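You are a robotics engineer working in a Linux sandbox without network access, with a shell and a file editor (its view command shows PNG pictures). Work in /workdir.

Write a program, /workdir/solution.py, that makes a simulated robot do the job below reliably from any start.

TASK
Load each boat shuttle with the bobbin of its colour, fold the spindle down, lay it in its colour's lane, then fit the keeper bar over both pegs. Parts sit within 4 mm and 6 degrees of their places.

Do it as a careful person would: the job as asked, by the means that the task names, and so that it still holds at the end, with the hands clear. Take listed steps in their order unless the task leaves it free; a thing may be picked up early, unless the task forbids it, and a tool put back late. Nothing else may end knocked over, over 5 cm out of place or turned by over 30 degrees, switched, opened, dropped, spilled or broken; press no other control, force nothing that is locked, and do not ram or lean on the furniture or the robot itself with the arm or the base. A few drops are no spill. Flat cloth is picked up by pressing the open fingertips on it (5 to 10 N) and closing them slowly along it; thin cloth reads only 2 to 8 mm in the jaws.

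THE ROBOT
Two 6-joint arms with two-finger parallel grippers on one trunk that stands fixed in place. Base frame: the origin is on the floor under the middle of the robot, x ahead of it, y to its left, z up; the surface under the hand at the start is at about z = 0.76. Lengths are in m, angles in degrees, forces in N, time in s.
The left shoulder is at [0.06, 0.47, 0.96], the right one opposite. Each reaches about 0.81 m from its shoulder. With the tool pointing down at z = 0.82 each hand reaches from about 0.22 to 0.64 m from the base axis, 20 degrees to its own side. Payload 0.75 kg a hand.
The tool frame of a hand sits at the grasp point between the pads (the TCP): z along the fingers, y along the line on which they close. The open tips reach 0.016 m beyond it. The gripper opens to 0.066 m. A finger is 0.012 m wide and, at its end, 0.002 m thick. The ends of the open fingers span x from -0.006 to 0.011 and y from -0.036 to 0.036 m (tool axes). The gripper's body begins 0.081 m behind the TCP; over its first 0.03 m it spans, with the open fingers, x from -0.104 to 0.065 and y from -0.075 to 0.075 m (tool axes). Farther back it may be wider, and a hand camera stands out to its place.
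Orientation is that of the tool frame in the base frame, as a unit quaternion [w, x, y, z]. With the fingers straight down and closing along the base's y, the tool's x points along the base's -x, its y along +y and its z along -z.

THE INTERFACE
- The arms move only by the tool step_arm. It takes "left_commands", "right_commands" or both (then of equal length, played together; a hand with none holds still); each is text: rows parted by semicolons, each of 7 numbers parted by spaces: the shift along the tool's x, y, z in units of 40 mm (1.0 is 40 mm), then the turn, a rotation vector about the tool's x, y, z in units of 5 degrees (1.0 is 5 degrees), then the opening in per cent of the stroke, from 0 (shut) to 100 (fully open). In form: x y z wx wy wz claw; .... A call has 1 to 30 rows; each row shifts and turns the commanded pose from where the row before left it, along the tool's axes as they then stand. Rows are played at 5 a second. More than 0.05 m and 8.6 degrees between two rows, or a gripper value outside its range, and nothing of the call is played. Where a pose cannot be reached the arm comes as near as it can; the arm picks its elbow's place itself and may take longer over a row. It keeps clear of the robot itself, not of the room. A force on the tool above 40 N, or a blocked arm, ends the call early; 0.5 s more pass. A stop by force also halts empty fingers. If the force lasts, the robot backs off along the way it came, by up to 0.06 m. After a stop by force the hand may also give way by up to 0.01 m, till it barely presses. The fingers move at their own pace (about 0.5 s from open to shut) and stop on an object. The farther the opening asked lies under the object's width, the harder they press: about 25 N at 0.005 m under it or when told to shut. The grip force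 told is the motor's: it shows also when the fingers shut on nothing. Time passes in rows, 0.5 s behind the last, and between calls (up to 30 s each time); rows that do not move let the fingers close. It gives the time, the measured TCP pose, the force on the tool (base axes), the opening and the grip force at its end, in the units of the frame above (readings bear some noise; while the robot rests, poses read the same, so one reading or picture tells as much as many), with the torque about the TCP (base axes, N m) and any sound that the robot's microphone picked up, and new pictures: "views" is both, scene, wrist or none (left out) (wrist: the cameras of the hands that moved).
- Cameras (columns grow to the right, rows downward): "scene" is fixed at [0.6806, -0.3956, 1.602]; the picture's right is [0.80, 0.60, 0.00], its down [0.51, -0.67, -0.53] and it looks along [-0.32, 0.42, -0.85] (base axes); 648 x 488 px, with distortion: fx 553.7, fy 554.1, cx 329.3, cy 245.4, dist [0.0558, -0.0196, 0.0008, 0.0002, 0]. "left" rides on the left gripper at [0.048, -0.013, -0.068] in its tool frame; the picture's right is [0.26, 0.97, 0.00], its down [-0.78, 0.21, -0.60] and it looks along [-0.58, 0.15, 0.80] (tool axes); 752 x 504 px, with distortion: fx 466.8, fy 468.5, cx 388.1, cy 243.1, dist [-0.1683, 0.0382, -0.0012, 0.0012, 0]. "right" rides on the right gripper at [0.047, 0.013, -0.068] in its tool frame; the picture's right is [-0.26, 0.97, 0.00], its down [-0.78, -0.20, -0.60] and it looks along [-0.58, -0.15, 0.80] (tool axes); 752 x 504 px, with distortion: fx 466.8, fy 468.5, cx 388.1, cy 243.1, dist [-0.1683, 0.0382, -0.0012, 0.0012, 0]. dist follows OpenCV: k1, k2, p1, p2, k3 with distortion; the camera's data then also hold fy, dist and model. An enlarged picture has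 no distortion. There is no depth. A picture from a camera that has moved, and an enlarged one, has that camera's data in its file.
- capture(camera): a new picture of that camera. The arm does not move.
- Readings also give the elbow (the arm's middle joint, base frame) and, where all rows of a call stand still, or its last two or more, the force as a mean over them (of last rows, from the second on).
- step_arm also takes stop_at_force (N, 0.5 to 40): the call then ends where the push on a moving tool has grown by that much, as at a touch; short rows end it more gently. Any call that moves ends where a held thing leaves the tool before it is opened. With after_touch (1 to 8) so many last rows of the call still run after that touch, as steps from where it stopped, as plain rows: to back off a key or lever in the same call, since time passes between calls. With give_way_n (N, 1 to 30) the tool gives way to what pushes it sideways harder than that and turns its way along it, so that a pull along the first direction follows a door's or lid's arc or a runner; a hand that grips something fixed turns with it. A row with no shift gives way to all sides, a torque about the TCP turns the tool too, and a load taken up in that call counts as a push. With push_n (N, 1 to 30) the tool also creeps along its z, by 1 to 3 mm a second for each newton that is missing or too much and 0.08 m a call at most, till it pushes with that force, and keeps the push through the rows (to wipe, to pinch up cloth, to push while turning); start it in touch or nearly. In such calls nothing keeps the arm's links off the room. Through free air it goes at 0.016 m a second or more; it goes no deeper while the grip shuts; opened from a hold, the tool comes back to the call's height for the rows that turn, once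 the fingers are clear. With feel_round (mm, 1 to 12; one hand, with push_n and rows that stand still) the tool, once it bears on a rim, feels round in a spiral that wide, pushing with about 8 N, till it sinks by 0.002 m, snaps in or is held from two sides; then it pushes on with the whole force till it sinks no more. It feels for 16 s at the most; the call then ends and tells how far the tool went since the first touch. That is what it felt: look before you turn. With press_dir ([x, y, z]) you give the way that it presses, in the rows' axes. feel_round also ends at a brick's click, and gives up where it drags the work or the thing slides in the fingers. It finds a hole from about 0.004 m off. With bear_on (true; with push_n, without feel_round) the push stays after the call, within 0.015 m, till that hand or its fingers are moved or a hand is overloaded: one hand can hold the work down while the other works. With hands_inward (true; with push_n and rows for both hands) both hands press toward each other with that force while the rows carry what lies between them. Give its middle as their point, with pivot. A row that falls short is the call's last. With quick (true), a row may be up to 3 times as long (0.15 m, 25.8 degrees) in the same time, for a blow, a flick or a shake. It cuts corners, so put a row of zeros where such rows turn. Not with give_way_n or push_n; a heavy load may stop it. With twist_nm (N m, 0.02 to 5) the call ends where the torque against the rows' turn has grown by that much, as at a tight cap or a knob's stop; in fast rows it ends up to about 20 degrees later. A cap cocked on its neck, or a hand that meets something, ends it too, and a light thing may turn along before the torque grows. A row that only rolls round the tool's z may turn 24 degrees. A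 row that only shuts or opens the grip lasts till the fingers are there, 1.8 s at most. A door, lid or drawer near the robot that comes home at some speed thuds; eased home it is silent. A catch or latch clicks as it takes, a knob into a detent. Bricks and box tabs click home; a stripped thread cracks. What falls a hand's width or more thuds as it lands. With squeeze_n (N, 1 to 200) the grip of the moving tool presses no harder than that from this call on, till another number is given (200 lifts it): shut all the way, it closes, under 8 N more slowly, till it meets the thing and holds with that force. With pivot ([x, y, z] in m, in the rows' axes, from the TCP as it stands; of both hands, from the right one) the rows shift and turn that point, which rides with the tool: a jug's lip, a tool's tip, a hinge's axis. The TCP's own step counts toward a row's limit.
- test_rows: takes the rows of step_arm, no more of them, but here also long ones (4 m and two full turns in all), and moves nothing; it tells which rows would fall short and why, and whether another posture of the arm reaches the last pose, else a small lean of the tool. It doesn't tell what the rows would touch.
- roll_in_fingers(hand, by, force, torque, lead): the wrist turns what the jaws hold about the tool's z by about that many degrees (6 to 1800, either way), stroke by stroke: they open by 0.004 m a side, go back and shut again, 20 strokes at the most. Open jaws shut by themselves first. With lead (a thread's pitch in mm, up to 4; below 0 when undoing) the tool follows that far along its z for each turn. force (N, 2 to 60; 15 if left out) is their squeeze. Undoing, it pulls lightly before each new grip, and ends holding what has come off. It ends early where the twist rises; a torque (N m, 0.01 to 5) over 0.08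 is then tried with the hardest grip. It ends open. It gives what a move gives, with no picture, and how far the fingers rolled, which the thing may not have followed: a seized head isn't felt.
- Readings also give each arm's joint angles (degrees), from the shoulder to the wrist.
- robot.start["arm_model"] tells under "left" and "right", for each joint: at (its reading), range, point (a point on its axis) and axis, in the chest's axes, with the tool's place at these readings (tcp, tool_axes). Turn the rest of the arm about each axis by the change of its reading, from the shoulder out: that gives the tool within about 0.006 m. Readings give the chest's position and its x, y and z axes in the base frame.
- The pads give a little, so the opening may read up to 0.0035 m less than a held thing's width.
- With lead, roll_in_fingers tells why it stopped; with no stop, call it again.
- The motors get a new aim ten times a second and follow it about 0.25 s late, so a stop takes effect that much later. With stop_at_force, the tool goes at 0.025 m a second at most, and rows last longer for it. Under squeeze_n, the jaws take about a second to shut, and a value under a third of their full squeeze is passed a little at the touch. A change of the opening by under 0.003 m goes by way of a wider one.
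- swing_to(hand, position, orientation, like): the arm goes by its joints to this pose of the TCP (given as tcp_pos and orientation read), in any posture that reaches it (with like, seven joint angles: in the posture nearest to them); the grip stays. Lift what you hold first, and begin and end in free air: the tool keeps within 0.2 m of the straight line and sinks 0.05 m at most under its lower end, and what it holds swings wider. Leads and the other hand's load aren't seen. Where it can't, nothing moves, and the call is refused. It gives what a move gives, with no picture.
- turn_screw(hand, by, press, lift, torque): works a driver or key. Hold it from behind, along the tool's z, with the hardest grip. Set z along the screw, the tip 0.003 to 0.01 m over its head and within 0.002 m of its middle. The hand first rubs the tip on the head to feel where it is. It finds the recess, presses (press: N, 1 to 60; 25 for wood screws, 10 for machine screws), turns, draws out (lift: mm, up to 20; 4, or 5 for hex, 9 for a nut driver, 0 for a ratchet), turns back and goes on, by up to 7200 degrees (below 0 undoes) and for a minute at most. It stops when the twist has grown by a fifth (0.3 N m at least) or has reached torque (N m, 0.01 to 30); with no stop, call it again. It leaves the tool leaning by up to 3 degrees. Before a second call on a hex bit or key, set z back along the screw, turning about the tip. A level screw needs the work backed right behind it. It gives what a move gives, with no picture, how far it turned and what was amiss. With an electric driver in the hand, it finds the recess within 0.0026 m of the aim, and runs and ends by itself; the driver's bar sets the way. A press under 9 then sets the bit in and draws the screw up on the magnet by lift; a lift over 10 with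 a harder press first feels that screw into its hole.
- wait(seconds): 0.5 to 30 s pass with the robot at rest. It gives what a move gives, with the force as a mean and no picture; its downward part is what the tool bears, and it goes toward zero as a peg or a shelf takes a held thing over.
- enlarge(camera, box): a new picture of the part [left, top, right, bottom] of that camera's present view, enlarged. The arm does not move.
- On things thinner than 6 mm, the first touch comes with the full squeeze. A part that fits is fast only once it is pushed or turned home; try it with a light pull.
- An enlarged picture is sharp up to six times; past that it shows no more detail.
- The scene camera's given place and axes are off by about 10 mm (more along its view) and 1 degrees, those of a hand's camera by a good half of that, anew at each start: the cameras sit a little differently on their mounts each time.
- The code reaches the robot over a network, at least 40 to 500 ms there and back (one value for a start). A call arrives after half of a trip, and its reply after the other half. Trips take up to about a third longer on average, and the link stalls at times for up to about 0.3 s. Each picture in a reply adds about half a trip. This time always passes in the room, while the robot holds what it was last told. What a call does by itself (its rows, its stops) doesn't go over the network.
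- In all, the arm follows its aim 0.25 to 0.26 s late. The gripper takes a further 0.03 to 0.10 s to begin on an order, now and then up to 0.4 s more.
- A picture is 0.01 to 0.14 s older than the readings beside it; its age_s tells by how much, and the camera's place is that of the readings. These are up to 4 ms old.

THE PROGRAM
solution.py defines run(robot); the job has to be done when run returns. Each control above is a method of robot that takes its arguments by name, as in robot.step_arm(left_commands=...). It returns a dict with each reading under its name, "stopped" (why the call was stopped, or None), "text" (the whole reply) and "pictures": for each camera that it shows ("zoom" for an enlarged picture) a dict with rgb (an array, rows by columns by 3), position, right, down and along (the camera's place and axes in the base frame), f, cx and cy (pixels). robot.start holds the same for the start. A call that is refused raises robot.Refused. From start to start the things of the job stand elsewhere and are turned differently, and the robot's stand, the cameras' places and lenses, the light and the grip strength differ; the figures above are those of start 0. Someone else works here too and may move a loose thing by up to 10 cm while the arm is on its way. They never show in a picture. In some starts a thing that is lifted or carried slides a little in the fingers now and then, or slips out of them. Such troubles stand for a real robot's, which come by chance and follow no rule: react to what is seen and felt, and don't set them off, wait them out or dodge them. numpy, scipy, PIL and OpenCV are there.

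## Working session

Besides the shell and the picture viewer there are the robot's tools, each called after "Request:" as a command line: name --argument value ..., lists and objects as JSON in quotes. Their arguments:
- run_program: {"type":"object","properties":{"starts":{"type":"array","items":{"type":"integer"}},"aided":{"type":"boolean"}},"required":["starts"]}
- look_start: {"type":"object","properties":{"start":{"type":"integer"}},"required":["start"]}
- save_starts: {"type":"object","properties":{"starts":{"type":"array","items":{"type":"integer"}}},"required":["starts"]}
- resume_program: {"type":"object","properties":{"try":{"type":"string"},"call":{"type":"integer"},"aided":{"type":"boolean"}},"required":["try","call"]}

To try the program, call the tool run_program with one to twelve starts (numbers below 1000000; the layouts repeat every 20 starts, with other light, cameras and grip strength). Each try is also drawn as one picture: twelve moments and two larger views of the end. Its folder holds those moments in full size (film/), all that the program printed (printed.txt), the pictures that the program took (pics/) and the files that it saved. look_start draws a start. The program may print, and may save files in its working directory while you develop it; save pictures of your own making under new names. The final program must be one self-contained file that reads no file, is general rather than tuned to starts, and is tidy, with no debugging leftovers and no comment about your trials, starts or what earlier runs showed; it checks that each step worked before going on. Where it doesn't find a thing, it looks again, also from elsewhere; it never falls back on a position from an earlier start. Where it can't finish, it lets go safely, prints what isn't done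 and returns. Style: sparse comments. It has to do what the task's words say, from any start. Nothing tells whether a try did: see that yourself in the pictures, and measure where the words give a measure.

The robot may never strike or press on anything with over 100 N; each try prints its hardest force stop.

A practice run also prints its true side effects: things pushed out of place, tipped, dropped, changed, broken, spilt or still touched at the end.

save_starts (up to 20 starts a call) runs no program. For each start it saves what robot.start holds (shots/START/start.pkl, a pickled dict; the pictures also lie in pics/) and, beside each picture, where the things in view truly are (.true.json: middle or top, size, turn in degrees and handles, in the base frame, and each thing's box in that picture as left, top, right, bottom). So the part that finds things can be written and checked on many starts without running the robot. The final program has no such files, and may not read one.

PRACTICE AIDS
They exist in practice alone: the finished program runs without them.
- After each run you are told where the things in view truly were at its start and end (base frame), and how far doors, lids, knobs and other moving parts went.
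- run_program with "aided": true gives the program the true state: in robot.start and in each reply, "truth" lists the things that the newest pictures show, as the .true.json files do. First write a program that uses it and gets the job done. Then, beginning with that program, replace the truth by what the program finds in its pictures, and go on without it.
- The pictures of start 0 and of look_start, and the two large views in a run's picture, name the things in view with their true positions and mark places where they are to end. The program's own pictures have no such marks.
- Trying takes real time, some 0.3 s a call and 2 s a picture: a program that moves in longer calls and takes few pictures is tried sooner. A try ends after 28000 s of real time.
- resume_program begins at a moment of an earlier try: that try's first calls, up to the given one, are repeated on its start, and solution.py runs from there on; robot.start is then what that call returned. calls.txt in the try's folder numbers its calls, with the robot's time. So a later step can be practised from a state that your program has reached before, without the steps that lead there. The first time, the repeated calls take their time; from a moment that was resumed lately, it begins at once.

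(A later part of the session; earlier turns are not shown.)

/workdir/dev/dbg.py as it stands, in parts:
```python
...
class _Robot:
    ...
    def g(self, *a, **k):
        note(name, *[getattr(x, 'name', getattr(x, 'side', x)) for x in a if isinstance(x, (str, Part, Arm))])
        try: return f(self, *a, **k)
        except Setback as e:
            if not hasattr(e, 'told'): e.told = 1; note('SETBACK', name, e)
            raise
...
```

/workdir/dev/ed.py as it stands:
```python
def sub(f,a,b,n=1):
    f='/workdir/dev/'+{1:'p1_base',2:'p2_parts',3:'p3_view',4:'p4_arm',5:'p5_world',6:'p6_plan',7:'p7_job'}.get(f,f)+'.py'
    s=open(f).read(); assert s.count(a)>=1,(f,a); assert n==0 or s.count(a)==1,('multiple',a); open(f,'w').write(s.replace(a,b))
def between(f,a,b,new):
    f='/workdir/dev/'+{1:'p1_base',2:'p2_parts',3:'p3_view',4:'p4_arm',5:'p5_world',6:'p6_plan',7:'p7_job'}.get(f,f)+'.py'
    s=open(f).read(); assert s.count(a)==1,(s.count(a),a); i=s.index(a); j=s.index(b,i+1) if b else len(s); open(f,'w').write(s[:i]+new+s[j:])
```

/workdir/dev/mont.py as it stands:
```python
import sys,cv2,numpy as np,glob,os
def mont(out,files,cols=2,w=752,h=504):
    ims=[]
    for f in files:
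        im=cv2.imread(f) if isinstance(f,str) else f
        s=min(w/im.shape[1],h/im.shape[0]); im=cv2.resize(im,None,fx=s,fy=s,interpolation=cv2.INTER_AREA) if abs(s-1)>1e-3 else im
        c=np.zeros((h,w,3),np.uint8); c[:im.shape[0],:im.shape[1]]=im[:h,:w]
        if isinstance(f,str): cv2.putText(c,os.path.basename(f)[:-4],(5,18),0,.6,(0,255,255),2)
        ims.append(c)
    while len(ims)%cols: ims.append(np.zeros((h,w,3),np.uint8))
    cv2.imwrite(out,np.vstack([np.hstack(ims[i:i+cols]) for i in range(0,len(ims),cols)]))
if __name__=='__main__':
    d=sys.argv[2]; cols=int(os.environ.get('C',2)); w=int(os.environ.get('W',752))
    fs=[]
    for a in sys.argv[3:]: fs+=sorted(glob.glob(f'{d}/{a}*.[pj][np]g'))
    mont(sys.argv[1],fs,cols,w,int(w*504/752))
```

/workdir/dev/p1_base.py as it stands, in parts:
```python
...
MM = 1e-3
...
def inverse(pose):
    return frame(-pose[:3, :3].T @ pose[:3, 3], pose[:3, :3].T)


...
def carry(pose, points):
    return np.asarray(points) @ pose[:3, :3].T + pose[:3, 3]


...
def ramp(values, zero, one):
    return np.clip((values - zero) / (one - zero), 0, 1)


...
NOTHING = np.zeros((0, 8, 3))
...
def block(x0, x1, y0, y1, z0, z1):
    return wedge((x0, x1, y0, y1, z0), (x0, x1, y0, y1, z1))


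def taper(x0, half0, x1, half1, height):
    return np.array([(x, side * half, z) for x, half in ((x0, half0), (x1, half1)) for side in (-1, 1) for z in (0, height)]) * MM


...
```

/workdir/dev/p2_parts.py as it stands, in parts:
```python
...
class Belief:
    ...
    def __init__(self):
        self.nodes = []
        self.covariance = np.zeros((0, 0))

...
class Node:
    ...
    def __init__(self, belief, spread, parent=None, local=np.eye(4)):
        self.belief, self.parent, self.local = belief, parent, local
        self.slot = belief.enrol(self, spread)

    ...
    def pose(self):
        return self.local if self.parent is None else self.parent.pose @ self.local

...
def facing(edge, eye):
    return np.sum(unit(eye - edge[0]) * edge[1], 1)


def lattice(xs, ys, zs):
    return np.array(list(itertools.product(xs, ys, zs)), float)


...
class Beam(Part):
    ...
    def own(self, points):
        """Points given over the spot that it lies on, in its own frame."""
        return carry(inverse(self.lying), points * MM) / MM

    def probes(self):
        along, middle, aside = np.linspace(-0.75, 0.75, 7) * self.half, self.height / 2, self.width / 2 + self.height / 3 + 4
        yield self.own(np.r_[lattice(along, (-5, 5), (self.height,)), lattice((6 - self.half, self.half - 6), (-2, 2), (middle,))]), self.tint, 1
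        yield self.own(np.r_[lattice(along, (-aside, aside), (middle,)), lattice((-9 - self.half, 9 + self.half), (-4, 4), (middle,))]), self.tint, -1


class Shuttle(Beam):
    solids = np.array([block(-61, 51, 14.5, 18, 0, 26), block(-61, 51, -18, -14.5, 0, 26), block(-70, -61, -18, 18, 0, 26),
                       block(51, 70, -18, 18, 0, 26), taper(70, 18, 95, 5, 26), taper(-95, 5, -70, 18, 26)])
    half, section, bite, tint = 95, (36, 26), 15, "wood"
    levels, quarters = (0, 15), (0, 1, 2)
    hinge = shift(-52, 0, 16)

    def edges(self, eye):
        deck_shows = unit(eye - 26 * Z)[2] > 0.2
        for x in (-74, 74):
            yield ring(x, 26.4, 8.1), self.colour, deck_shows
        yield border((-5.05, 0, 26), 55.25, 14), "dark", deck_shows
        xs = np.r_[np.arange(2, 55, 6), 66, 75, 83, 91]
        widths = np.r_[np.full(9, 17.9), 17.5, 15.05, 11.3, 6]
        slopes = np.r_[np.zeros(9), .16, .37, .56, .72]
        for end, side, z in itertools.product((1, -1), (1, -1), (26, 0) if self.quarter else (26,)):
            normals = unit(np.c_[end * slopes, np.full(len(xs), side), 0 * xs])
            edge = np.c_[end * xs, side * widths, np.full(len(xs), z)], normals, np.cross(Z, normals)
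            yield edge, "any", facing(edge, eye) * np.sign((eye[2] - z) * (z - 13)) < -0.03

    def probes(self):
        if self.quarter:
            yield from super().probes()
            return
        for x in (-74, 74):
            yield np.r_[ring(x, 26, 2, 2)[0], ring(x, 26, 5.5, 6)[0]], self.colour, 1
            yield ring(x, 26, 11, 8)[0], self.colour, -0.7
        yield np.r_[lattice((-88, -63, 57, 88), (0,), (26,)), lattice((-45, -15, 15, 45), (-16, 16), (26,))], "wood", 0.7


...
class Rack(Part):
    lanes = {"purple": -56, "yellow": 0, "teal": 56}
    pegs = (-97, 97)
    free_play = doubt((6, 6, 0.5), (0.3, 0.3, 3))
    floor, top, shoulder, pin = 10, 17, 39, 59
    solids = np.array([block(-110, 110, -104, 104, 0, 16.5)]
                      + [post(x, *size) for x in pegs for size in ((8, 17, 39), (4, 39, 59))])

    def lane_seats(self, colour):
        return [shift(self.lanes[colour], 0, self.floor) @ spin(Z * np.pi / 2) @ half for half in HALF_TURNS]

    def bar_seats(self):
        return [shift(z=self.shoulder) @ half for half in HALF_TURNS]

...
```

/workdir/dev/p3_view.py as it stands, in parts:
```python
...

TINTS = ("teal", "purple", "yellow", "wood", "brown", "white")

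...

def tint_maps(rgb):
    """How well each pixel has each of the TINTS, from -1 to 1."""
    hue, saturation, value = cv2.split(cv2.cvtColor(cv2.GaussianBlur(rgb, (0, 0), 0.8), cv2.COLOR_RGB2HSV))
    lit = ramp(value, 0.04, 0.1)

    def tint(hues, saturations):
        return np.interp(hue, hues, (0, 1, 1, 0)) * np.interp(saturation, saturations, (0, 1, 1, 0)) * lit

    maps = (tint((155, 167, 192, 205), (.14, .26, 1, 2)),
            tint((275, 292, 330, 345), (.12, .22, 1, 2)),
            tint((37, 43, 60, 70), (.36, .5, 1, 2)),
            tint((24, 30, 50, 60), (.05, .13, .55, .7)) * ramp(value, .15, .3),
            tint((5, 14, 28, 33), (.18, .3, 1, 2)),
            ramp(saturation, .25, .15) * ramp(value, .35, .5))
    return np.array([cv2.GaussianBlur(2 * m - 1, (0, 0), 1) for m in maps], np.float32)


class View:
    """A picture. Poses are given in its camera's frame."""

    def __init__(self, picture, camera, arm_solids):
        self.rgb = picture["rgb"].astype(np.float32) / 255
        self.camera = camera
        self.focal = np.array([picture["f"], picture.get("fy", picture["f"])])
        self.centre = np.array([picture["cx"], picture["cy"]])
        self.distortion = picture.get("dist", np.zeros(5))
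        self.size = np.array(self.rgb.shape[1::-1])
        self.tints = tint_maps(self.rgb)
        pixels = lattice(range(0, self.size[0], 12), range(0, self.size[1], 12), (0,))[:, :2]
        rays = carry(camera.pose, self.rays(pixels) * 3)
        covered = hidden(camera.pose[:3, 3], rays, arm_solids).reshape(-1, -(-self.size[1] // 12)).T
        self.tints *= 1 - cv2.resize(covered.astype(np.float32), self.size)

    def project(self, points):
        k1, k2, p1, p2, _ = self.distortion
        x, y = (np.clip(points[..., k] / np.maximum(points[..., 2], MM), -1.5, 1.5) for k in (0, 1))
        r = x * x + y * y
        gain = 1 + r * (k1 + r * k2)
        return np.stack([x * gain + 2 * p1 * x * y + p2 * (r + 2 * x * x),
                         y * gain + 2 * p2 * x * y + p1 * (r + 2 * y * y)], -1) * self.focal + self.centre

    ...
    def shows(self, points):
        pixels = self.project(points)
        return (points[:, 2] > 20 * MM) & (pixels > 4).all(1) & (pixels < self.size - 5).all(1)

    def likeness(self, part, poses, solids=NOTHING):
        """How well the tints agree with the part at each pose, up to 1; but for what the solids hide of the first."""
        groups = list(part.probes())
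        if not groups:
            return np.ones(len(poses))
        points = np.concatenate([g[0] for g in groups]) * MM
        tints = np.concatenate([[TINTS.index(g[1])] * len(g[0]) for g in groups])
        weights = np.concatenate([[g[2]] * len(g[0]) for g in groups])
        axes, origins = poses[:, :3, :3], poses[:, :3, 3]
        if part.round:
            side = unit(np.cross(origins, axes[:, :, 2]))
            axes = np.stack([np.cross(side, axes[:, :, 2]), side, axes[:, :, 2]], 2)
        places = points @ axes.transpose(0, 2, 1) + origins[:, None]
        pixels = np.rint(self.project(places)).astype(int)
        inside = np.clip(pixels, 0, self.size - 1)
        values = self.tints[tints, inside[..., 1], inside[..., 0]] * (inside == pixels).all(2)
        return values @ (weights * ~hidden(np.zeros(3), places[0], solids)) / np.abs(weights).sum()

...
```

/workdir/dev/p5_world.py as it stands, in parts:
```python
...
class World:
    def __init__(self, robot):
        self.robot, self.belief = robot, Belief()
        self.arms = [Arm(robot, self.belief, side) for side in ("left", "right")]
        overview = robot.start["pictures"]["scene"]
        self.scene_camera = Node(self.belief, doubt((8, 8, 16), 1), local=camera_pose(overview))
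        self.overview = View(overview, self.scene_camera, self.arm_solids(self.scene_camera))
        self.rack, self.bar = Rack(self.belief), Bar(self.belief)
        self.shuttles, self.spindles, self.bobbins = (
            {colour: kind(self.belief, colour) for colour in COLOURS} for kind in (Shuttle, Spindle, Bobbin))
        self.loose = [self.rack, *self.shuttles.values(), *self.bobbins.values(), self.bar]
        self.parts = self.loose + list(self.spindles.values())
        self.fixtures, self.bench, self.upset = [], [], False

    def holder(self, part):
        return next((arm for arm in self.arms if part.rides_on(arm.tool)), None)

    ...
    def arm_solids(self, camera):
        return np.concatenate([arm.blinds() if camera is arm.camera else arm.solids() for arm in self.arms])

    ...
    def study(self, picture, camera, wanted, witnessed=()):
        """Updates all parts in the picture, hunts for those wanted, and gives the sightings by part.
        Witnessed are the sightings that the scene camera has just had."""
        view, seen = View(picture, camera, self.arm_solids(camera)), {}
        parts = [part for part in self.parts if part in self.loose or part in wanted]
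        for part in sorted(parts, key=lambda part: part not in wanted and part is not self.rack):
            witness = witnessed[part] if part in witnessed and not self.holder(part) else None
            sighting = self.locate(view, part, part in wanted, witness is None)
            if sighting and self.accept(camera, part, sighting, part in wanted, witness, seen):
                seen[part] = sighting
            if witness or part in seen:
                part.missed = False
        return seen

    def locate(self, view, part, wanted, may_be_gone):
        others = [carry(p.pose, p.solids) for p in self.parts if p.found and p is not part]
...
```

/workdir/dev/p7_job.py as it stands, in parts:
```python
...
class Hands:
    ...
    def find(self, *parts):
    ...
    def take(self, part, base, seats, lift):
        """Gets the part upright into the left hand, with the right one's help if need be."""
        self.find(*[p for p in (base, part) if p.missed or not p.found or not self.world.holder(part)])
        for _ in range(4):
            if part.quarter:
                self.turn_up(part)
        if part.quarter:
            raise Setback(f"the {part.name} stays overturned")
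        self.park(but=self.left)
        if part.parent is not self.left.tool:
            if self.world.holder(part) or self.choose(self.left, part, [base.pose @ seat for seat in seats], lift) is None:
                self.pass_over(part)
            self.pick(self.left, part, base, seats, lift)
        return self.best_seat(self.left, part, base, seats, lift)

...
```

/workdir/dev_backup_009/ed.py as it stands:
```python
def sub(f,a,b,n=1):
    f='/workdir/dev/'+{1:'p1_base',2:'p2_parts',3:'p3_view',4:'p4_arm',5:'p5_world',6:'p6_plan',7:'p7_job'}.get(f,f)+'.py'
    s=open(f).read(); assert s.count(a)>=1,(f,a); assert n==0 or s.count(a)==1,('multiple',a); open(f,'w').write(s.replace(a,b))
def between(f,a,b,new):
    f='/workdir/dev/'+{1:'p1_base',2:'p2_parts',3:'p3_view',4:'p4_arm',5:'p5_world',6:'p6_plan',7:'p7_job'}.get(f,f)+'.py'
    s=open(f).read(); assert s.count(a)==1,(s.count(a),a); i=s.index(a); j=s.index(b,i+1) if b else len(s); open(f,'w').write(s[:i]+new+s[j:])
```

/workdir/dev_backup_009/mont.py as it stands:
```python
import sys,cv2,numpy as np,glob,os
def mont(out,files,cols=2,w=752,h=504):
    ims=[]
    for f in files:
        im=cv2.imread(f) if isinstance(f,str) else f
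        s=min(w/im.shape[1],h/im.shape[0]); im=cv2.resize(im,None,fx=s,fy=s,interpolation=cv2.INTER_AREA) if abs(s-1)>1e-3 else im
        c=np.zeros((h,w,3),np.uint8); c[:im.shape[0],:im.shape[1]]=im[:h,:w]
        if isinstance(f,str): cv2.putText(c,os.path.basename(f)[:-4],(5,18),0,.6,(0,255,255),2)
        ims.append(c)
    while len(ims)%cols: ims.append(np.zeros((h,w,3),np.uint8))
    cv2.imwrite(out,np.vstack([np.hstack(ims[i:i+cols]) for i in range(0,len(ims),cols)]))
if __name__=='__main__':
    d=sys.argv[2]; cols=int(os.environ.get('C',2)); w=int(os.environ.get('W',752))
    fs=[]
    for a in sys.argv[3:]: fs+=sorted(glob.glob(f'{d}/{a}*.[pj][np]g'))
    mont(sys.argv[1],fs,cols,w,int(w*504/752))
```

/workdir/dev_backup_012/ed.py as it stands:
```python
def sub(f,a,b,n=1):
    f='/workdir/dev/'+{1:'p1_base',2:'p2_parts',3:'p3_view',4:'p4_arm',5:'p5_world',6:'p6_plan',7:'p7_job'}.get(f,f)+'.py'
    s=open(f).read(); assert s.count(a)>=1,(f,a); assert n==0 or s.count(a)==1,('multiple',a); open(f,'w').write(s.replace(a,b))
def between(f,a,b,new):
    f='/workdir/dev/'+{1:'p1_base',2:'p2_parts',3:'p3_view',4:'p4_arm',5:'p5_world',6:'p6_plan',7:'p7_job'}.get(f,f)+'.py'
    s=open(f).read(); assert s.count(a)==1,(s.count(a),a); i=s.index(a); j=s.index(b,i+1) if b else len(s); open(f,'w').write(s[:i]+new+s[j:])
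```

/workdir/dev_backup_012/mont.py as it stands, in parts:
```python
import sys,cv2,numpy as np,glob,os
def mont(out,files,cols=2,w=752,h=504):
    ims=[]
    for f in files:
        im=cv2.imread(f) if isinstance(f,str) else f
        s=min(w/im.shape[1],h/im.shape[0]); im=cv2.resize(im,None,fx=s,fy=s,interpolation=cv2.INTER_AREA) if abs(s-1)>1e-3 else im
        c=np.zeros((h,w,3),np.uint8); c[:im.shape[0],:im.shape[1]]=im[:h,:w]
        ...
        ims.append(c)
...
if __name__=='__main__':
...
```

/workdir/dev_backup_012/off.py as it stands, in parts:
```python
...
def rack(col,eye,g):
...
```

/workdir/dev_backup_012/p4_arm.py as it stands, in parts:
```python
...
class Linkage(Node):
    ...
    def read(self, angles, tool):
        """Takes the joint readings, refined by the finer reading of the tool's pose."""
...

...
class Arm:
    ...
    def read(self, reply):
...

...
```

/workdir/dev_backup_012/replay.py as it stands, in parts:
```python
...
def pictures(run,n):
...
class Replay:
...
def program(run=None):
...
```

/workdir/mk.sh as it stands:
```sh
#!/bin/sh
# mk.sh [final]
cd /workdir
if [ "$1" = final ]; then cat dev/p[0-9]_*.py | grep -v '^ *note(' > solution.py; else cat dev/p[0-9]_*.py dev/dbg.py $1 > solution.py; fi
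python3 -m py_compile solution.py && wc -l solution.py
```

```bash
cd /workdir/dev && python3 - <<'E'
from ed import *
sub(7,'self.find(*[p for p in (base, part) if p.missed or not p.found or not self.world.holder(part)])','self.find(*[p for p in (base, part) if not self.world.holder(p)])')
sub(2,'''                       block(51, 70, -18, 18, 0, 26), taper(70, 18, 95, 5, 26), taper(-95, 5, -70, 18, 26)])''','''                       block(51, 70, -18, 18, 0, 26), block(-61, 51, -14.5, 14.5, 0, 4),
                       taper(70, 18, 95, 5, 26), taper(-95, 5, -70, 18, 26)])''')
E
cd .. && ./mk.sh && cat > dev/t7.py <<'E'
# offline: hunt for the overturned shuttle of 010_start4
import sys,glob; sys.path.insert(0,'/workdir/dev')
from replay import *
print(open('/workdir/runs/010_start4/log.txt').read().split('STOPPED')[1][:1500])
E
python3 dev/t7.py | cut -c1-200; ls runs/010_start4/ov | tail -n +110 | head -30 | tr '\n' ' '
```

```text
1862 solution.py
 stopped in row 10 (left hand): the held thing left the tool; the commanded pose is now the measured one
203   327 SETBACK lay the left arm stopped: stopped in row 10 (left hand): the held thing left the tool; the commanded pose is now the measured one
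203   327 recover
206   333   pic scene ra[208/246 x11 1.2mm 0.0d] yesh[91/91 x7 0.9mm 0.5d] push[122/126 x5 1.0mm 0.9d] ba[119/136 x2 0.7mm 0.5d] yebo[33/36 x12!57 1.9mm 0.8d] pubo[41/53 x1 0.3mm 0.2d] hid:tesh MISS:t
206   333 lay teal
207   333   pic scene ra[220/246 x0 0.2mm 0.1d]
208   333   pic scene  hid:tesh
209   333   pic scene  MISS:tesh
210   333   pic scene  MISS:tesh
211   333   pic scene  MISS:tesh
212   333   pic scene  MISS:tesh
213   333   pic scene  MISS:tesh
214   333   pic scene  MISS:tesh
215   333   pic scene  MISS:tesh
216   333   pic scene  MISS:tesh
217   333   pic scene  MISS:tesh
218   333   pic scene  MISS:tesh
220   359   pic right  MISS:tesh
222   362   pic right  MISS:tesh
224   366   pic right  MISS:tesh
226   370   pic right  MISS:tesh
229   381   pic left  MISS:tesh
231   386   pic left  MISS:tesh
233   391   pic left  MISS:tesh
235   395   pic left  MISS:tesh
237   399   pic left  MISS:tesh
239   402   pic left  MISS:tesh
239   402 SETBACK lay cannot find the teal shuttle
239   402 recover
242   407   pic scene ra[208/246 x8 1.1mm 0.0d] yesh[90/90 x3 0.7mm 0.6d] push[122/126 x2 0.6mm 0.8d] ba[119/136 x2 0.5mm 0.6d] yebo[32/35 x19 1.2mm 0.5d] pubo[41/52 x0 0.1mm 0.2d] MISS:tesh MISS:tebo
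24
218_scene.jpg 220_right.jpg 222_right.jpg 224_right.jpg 226_right.jpg 229_left.jpg 231_left.jpg 233_left.jpg 235_left.jpg 237_left.jpg 239_left.jpg 242_scene.jpg 243_scene.jpg 244_scene.jpg 245_scene.jpg 246_scene.jpg 247_scene.jpg 248_scene.jpg 249_scene.jpg 250_scene.jpg 251_scene.jpg 252_scene.jpg 253_scene.jpg 254_scene.jpg 256_right.jpg 258_right.jpg 260_right.jpg 262_right.jpg 265_left.jpg 267_left.jpg 
```

```bash
cd /workdir && cat > dev/t7.py <<'E'
# offline: t7.py RUN part n n n ... : fresh world; finds everything in first picture n, then hunts part in each picture
import sys,glob; sys.path.insert(0,'/workdir/dev')
from replay import *
from mont import mont
RUN,what,*ns=sys.argv[1:]; g=program(); globals().update({k:v for k,v in g.items() if k[0]!='_'})
R=Replay(RUN); w=World(R); part=[p for p in w.parts if p.name==what][0]; ims=[]
def upto(n):
    for name,kw,r in R.rec[:n+1][::-1]:
        if 'left_tcp_pos' in r:
            for a in w.arms: a.read(r)
            return
for i,n in enumerate(map(int,ns)):
    upto(n); (k,pic),=pictures(RUN,n).items(); cam={'left':w.arms[0].camera,'right':w.arms[1].camera}.get(k,w.scene_camera)
    if i==0: w.study(pic,cam,[p for p in w.loose if not p.round and p is not part])
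    w.upset=True
    if cam is w.scene_camera: part.placed=False
    t=time.time() if 0 else 0
    s=w.study(pic,cam,[part]).get(part)
    print(n,k,'q',part.quarter,s and (s.hits,s.points),part.pose[:3,3],[(t['centre'],t['yaw']) for t in R.rec[n][2].get('truth') or [] if all(x in t['name'] for x in what.split())][:1])
    ims.append(g['_overlay'](w,View(pic,cam,w.arm_solids(cam))))
mont('/workdir/v/a.png',ims,3,620,415)
E
time python3 dev/t7.py 010_start4 "teal shuttle" 206 209 210 211 212 213
```

```text
Traceback (most recent call last):
  File "/workdir/dev/t7.py", line 19, in <module>
    print(n,k,'q',part.quarter,s and (s.hits,s.points),part.pose[:3,3],[(t['centre'],t['yaw']) for t in R.rec[n][2].get('truth') or [] if all(x in t['name'] for x in what.split())][:1])
                                                                                     ~^^^^^^^
KeyError: 'yaw'

real	0m8.687s
user	0m9.603s
sys	0m0.854s
```

View /workdir/v/a.png

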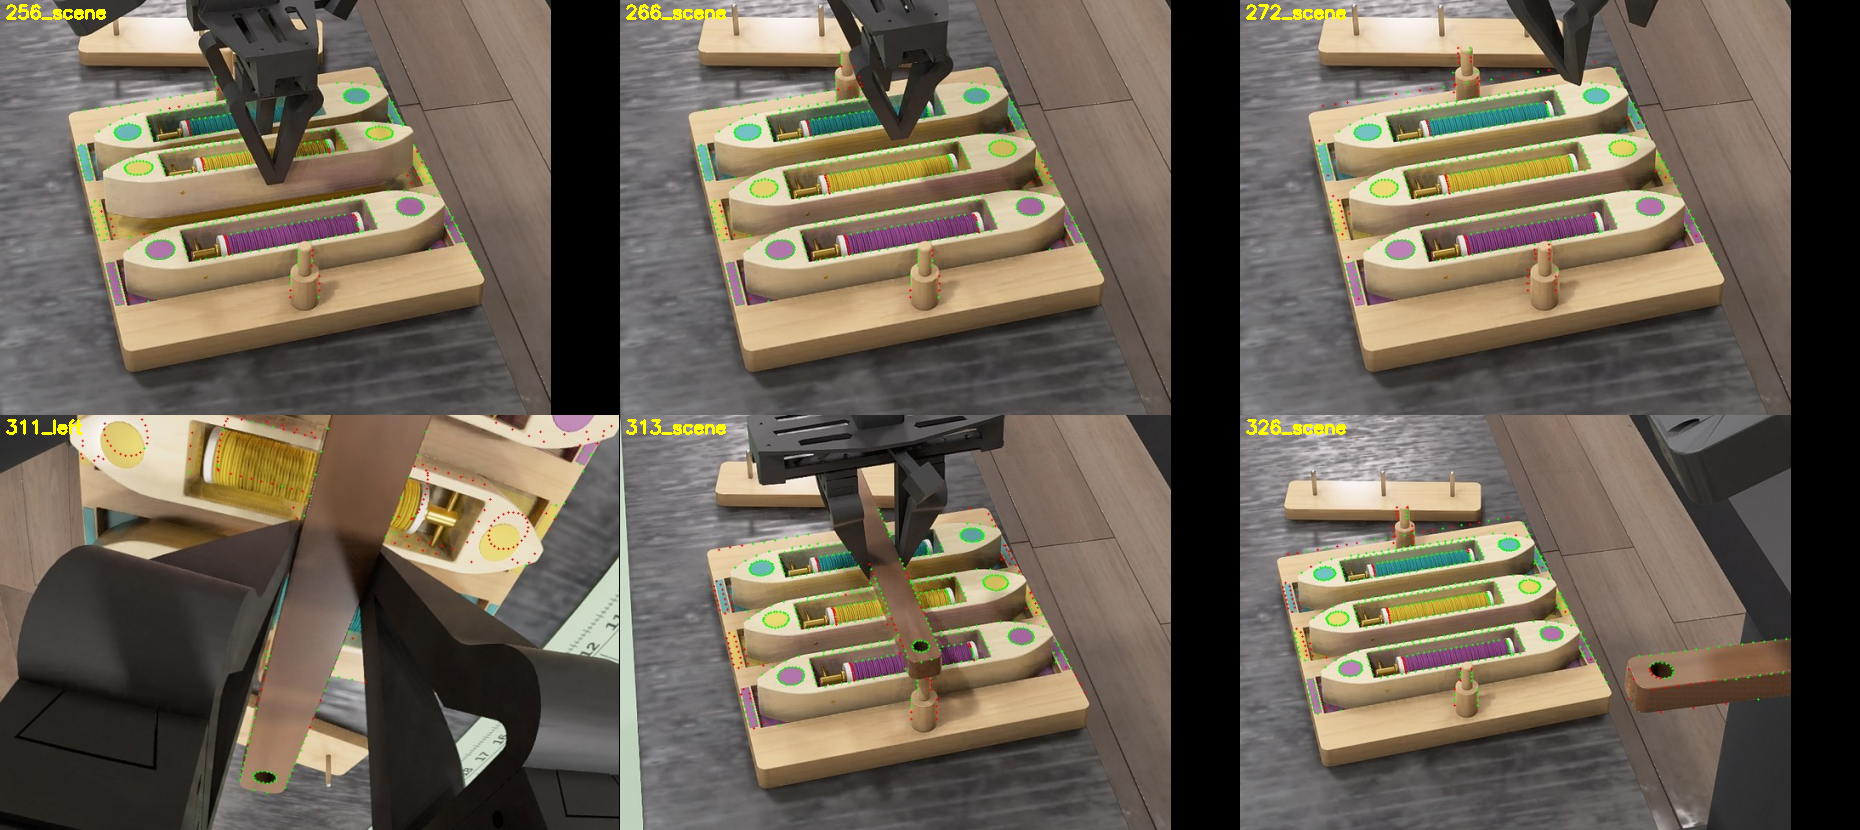

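```bash
cd /workdir && sed -i "s/t\['yaw'\]/t.get('yaw')/" dev/t7.py && time python3 dev/t7.py 010_start4 "teal shuttle" 206 209 210 211 212 213
```

```text
206 scene q 1 (np.int64(46), 52) [0.4 0.  0.8] [([0.414, 0.275, 0.773], 172.0)]
209 zoom q 1 (np.int64(43), 51) [0.39 0.   0.8 ] [([0.414, 0.275, 0.773], 172.0)]
210 zoom q 2 (np.int64(43), 50) [ 0.37 -0.05  0.79] [([0.414, 0.275, 0.773], 172.0)]
211 zoom q 1 (np.int64(40), 46) [0.39 0.   0.8 ] [([0.414, 0.275, 0.773], 172.0)]
212 zoom q 1 (np.int64(45), 49) [0.39 0.   0.8 ] [([0.414, 0.275, 0.773], 172.0)]
213 zoom q 1 None [0.39 0.   0.8 ] [([0.414, 0.275, 0.773], 172.0)]
real	0m26.907s
user	0m31.444s
sys	0m1.775s
```

View /workdir/v/a.png

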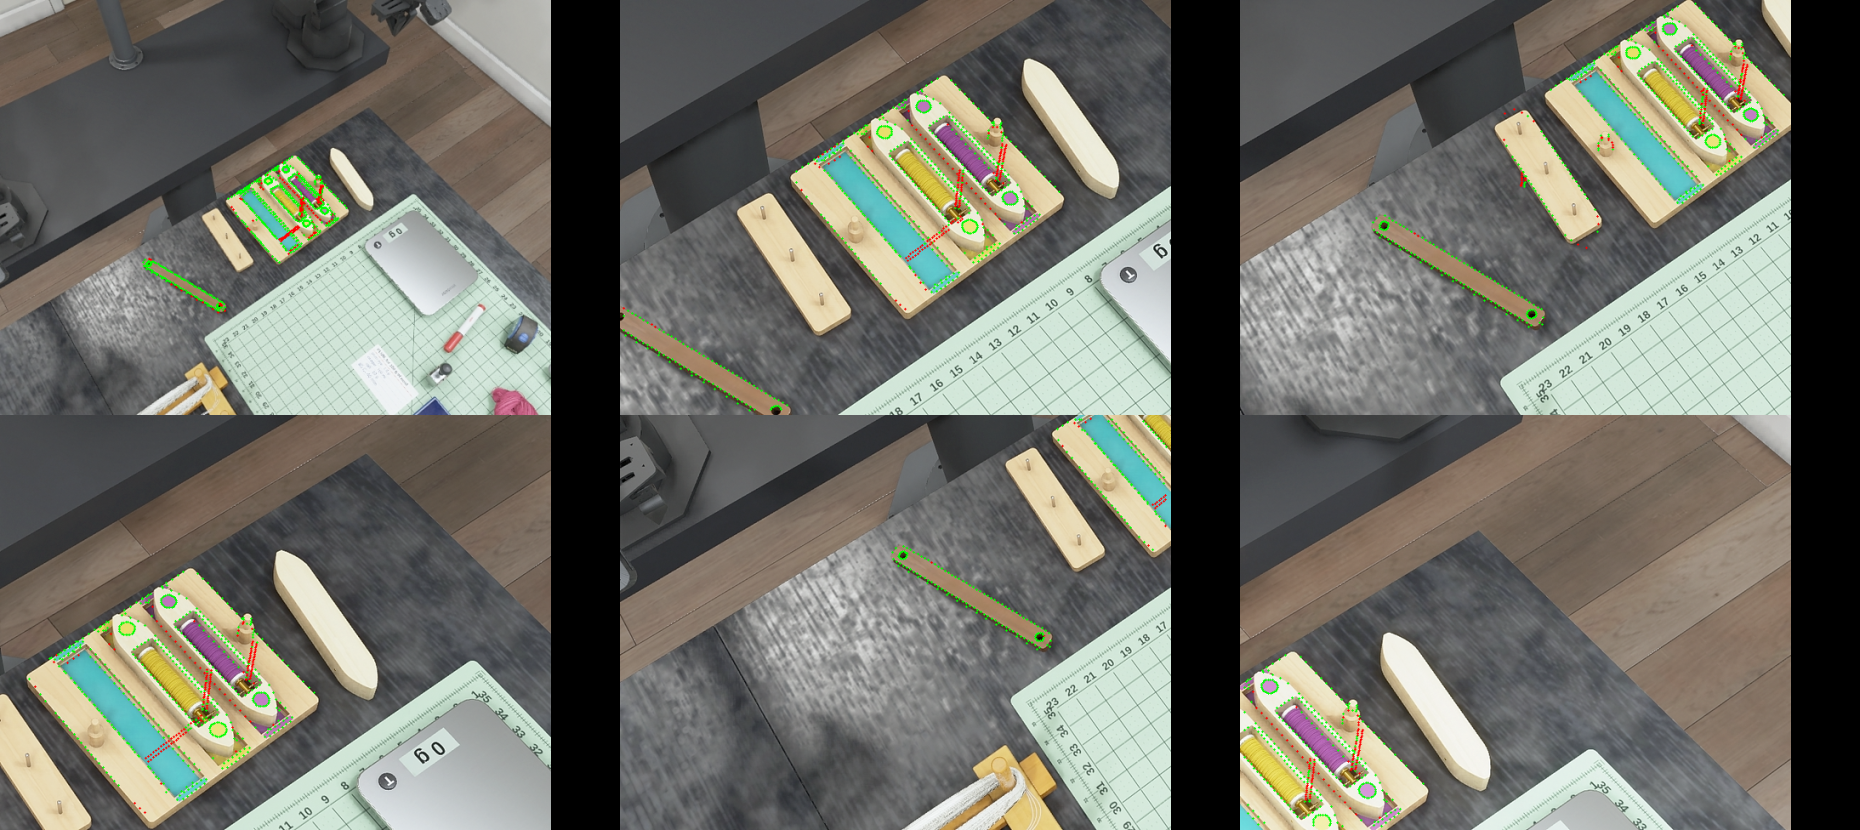

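```bash
cd /workdir && cat > dev/t8.py <<'E'
import sys,glob; sys.path.insert(0,'/workdir/dev')
from replay import *
g=program(); globals().update({k:v for k,v in g.items() if k[0]!='_'})
def hsv(v,p,pts):
    P=carry(inverse(v.camera.pose)@p.pose,np.array(pts,float)*MM); P=P[v.shows(P)]
    if not len(P): return [np.nan]*3
    u=v.project(P).round().astype(int); c=np.median(v.rgb[u[:,1],u[:,0]],0)
    return cv2.cvtColor(c[None,None].astype('f4'),cv2.COLOR_RGB2HSV)[0,0]
f=lambda h:'%3.0f %.2f %.2f'%tuple(h)
for d in sorted(glob.glob('/workdir/runs/01[12]_*')):
    RUN=os.path.basename(d); R=Replay(RUN); w=World(R)
    n=2; (k,pic),=pictures(RUN,1).items(); w.study(pic,w.scene_camera,[w.rack,*w.shuttles.values()])
    (k,pic),=pictures(RUN,2).items(); w.study(pic,w.scene_camera,[w.rack,*w.shuttles.values()]); v=View(pic,w.scene_camera,NOTHING if 0 else w.arm_solids(w.scene_camera))
    s=min(w.shuttles.values(),key=lambda s:s.pose[1,3]+10*(not s.found)); sg=np.sign(carry(inverse(s.pose),w.scene_camera.pose[:3,3])[1])
    print(RUN[4:].ljust(8),'deck',f(hsv(v,s,[(x,y,26) for x in(-63,57,61) for y in(-10,10)])),'| side',f(hsv(v,s,[(x,18*sg,z) for x in(-30,0,30) for z in(12,18)])),'| rack',f(hsv(v,w.rack,lattice((-90,90),(-60,60),(17,)))),'| rackside',f(hsv(v,w.rack,[(x,y,8) for x,y in ((110*np.sign(carry(inverse(w.rack.pose),w.scene_camera.pose[:3,3])[0]),y) for y in(-50,0,50))])))
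E
python3 dev/t8.py
```

```text
Traceback (most recent call last):
  File "/workdir/dev/t8.py", line 12, in <module>
    n=2; (k,pic),=pictures(RUN,1).items(); w.study(pic,w.scene_camera,[w.rack,*w.shuttles.values()])
         ^^^^^^^^
ValueError: not enough values to unpack (expected 1, got 0)
```

```bash
cd /workdir && sed -i 's/n=2; (k,pic),=pictures(RUN,1)/n=sorted(index(RUN)); (k,pic),=pictures(RUN,n[0])/; s/=pictures(RUN,2)/=pictures(RUN,n[1])/' dev/t8.py && python3 dev/t8.py
```

```text
start11  deck  46 0.21 0.84 | side  42 0.35 0.54 | rack nan nan nan | rackside nan nan nan
start12  deck  45 0.20 1.00 | side  35 0.37 0.63 | rack  36 0.35 1.00 | rackside  31 0.50 0.55
start13  deck  44 0.24 0.78 | side  35 0.41 0.39 | rack  38 0.39 0.76 | rackside  33 0.55 0.34
start14  deck  49 0.22 0.89 | side  39 0.44 0.51 | rack  41 0.38 0.87 | rackside  30 0.55 0.44
start15  deck  43 0.23 0.92 | side  35 0.43 0.60 | rack  38 0.39 0.91 | rackside  32 0.56 0.51
start16  deck  45 0.25 0.77 | side  37 0.39 0.45 | rack  38 0.39 0.75 | rackside  31 0.55 0.29
start18  deck  43 0.17 0.90 | side  36 0.37 0.62 | rack  39 0.33 0.88 | rackside  33 0.50 0.55
start3   deck  41 0.25 0.89 | side  39 0.46 0.40 | rack  35 0.39 0.86 | rackside  30 0.61 0.27
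start4   deck  54 0.12 0.90 | side  39 0.33 0.62 | rack  43 0.29 0.89 | rackside  30 0.53 0.37
start6   deck  45 0.23 0.91 | side  38 0.44 0.31 | rack  38 0.34 0.91 | rackside  36 0.46 0.49
start8   deck  41 0.31 0.85 | side  36 0.43 0.55 | rack  36 0.45 0.82 | rackside  31 0.59 0.39
start9   deck  39 0.31 0.89 | side  33 0.54 0.31 | rack  33 0.46 0.86 | rackside  29 0.65 0.25
start20  deck  47 0.23 0.85 | side  36 0.45 0.45 | rack  38 0.39 0.82 | rackside  33 0.54 0.40
start21  deck  51 0.17 0.84 | side  46 0.30 0.42 | rack  40 0.33 0.81 | rackside  52 0.29 0.49
start22  deck  41 0.22 0.89 | side  37 0.46 0.32 | rack  37 0.36 0.88 | rackside  29 0.57 0.23
start23  deck  46 0.22 0.82 | side  41 0.39 0.32 | rack  38 0.36 0.81 | rackside  33 0.56 0.23
start24  deck  57 0.14 0.91 | side  39 0.34 0.66 | rack  43 0.31 0.89 | rackside  32 0.52 0.39
start25  deck  51 0.16 0.85 | side  40 0.33 0.51 | rack  40 0.32 0.83 | rackside  34 0.45 0.47
start26  deck  50 0.16 0.77 | side  43 0.34 0.27 | rack  40 0.28 0.76 | rackside  37 0.41 0.38
start27  deck  47 0.20 0.78 | side  40 0.42 0.25 | rack  37 0.36 0.75 | rackside  33 0.56 0.20
start28  deck  45 0.18 0.83 | side  38 0.30 0.58 | rack  36 0.35 0.81 | rackside  30 0.50 0.44
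start33  deck  43 0.21 0.82 | side  37 0.38 0.54 | rack  37 0.37 0.79 | rackside  33 0.52 0.48
```

```bash
cd /workdir/dev && python3 - <<'E'
from ed import *
sub(3,'"wood", "brown", "white")','"wood", "pale", "brown", "white")')
sub(3,'''def tint_maps(rgb):
    """How well each pixel has each of the TINTS, from -1 to 1."""
    hue, saturation, value = cv2.split(cv2.cvtColor(cv2.GaussianBlur(rgb, (0, 0), 0.8), cv2.COLOR_RGB2HSV))
''','''def tint_maps(hsv, tan):
    """How well each pixel has each of the TINTS, from -1 to 1. The hulls are paler than tan, the rack's saturation."""
    hue, saturation, value = cv2.split(hsv)
''')
sub(3,'''            tint((5, 14, 28, 33)''','''            np.maximum(tint((28, 34, 66, 80), (.02, .06, tan - .1, tan - .04)) * ramp(value, .3, .45),
                       ramp(saturation, .1, .05) * ramp(value, .88, .95)),
            tint((5, 14, 28, 33)''')
sub(3,'''    def __init__(self, picture, camera, arm_solids):''','''    def __init__(self, picture, camera, arm_solids, tan=0.35):''')
sub(3,'''        self.tints = tint_maps(self.rgb)
''','''        self.hsv = cv2.cvtColor(cv2.GaussianBlur(self.rgb, (0, 0), 0.8), cv2.COLOR_RGB2HSV)
        self.tints = tint_maps(self.hsv, tan)
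''')
sub(3,'''    def likeness(self''','''    def saturations(self, points):
        columns, rows = self.project(points[self.shows(points)]).astype(int).T
        return list(self.hsv[rows, columns, 1])

    def likeness(self''')
sub(5,'''        self.fixtures, self.bench, self.upset = [], [], False
''','''        self.fixtures, self.bench, self.upset = [], [], False
        self.tans = {camera: [0.35] for camera in (self.scene_camera, *(arm.camera for arm in self.arms))}
''')
sub(5,'View(picture, camera, self.arm_solids(camera)), {}','View(picture, camera, self.arm_solids(camera), np.median(self.tans[camera])), {}')
sub(5,'''                part.missed = False
        return seen''','''                part.missed = False
        if self.rack in seen and not self.upset:
            self.tans[camera] += view.saturations(carry(seen[self.rack].pose, self.rack.margins * MM))
        return seen''')
sub(2,'''    floor, top, shoulder, pin = 10, 17, 39, 59
''','''    floor, shoulder = 10, 39
    margins = lattice((-100, -85, 85, 100), (-90, -50, 50, 90), (17,))
''')
between(2,'''    def probes(self):
        along, middle''','class Shuttle(Beam)','''    def probes(self):
        along, top, ends = np.linspace(-0.7, 0.7, 7) * self.half, (self.height,), np.array([-1, 1])
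        yield self.own(np.r_[lattice(along, ends * self.width / 4, top), lattice(ends * (self.half - 8), (-2, 2), top)]), self.tint, 1
        yield self.own(np.r_[lattice(along, ends * (self.width / 2 + 9), (self.height - 7,)),
                             lattice(ends * (self.half + 9), (-4, 4), (self.height - 7,))]), self.tint, -1


''')
sub(2,'15, "wood"','15, "pale"')
sub(2,'''            yield edge, "any", facing(edge, eye) * np.sign((eye[2] - z) * (z - 13)) < -0.03
''','''            front = facing(edge, eye)
            yield edge, "any", (front > 0.03) | ((eye[2] - z) * (z - 13) > 0) if self.quarter else front < -0.03
''')
E
cd .. && grep -n "\.top\b\|\.pin\b" dev/p*.py; ./mk.sh && time python3 dev/t7.py 010_start4 "teal shuttle" 206 209 210 211 213 235
```

```text
1875 solution.py
206 scene q 2 (np.int64(77), 77) [0.41 0.29 0.79] [([0.414, 0.275, 0.773], 172.0)]
209 zoom q 2 (np.int64(77), 77) [0.41 0.29 0.79] [([0.414, 0.275, 0.773], 172.0)]
210 zoom q 2 None [0.41 0.29 0.79] [([0.414, 0.275, 0.773], 172.0)]
211 zoom q 2 (np.int64(77), 77) [0.41 0.28 0.79] [([0.414, 0.275, 0.773], 172.0)]
213 zoom q 2 (np.int64(77), 77) [0.41 0.28 0.79] [([0.414, 0.275, 0.773], 172.0)]
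235 left q 2 (np.int64(22), 22) [0.41 0.28 0.79] [([0.414, 0.275, 0.773], 172.0)]
real	0m25.142s
user	0m29.319s
sys	0m1.747s
```

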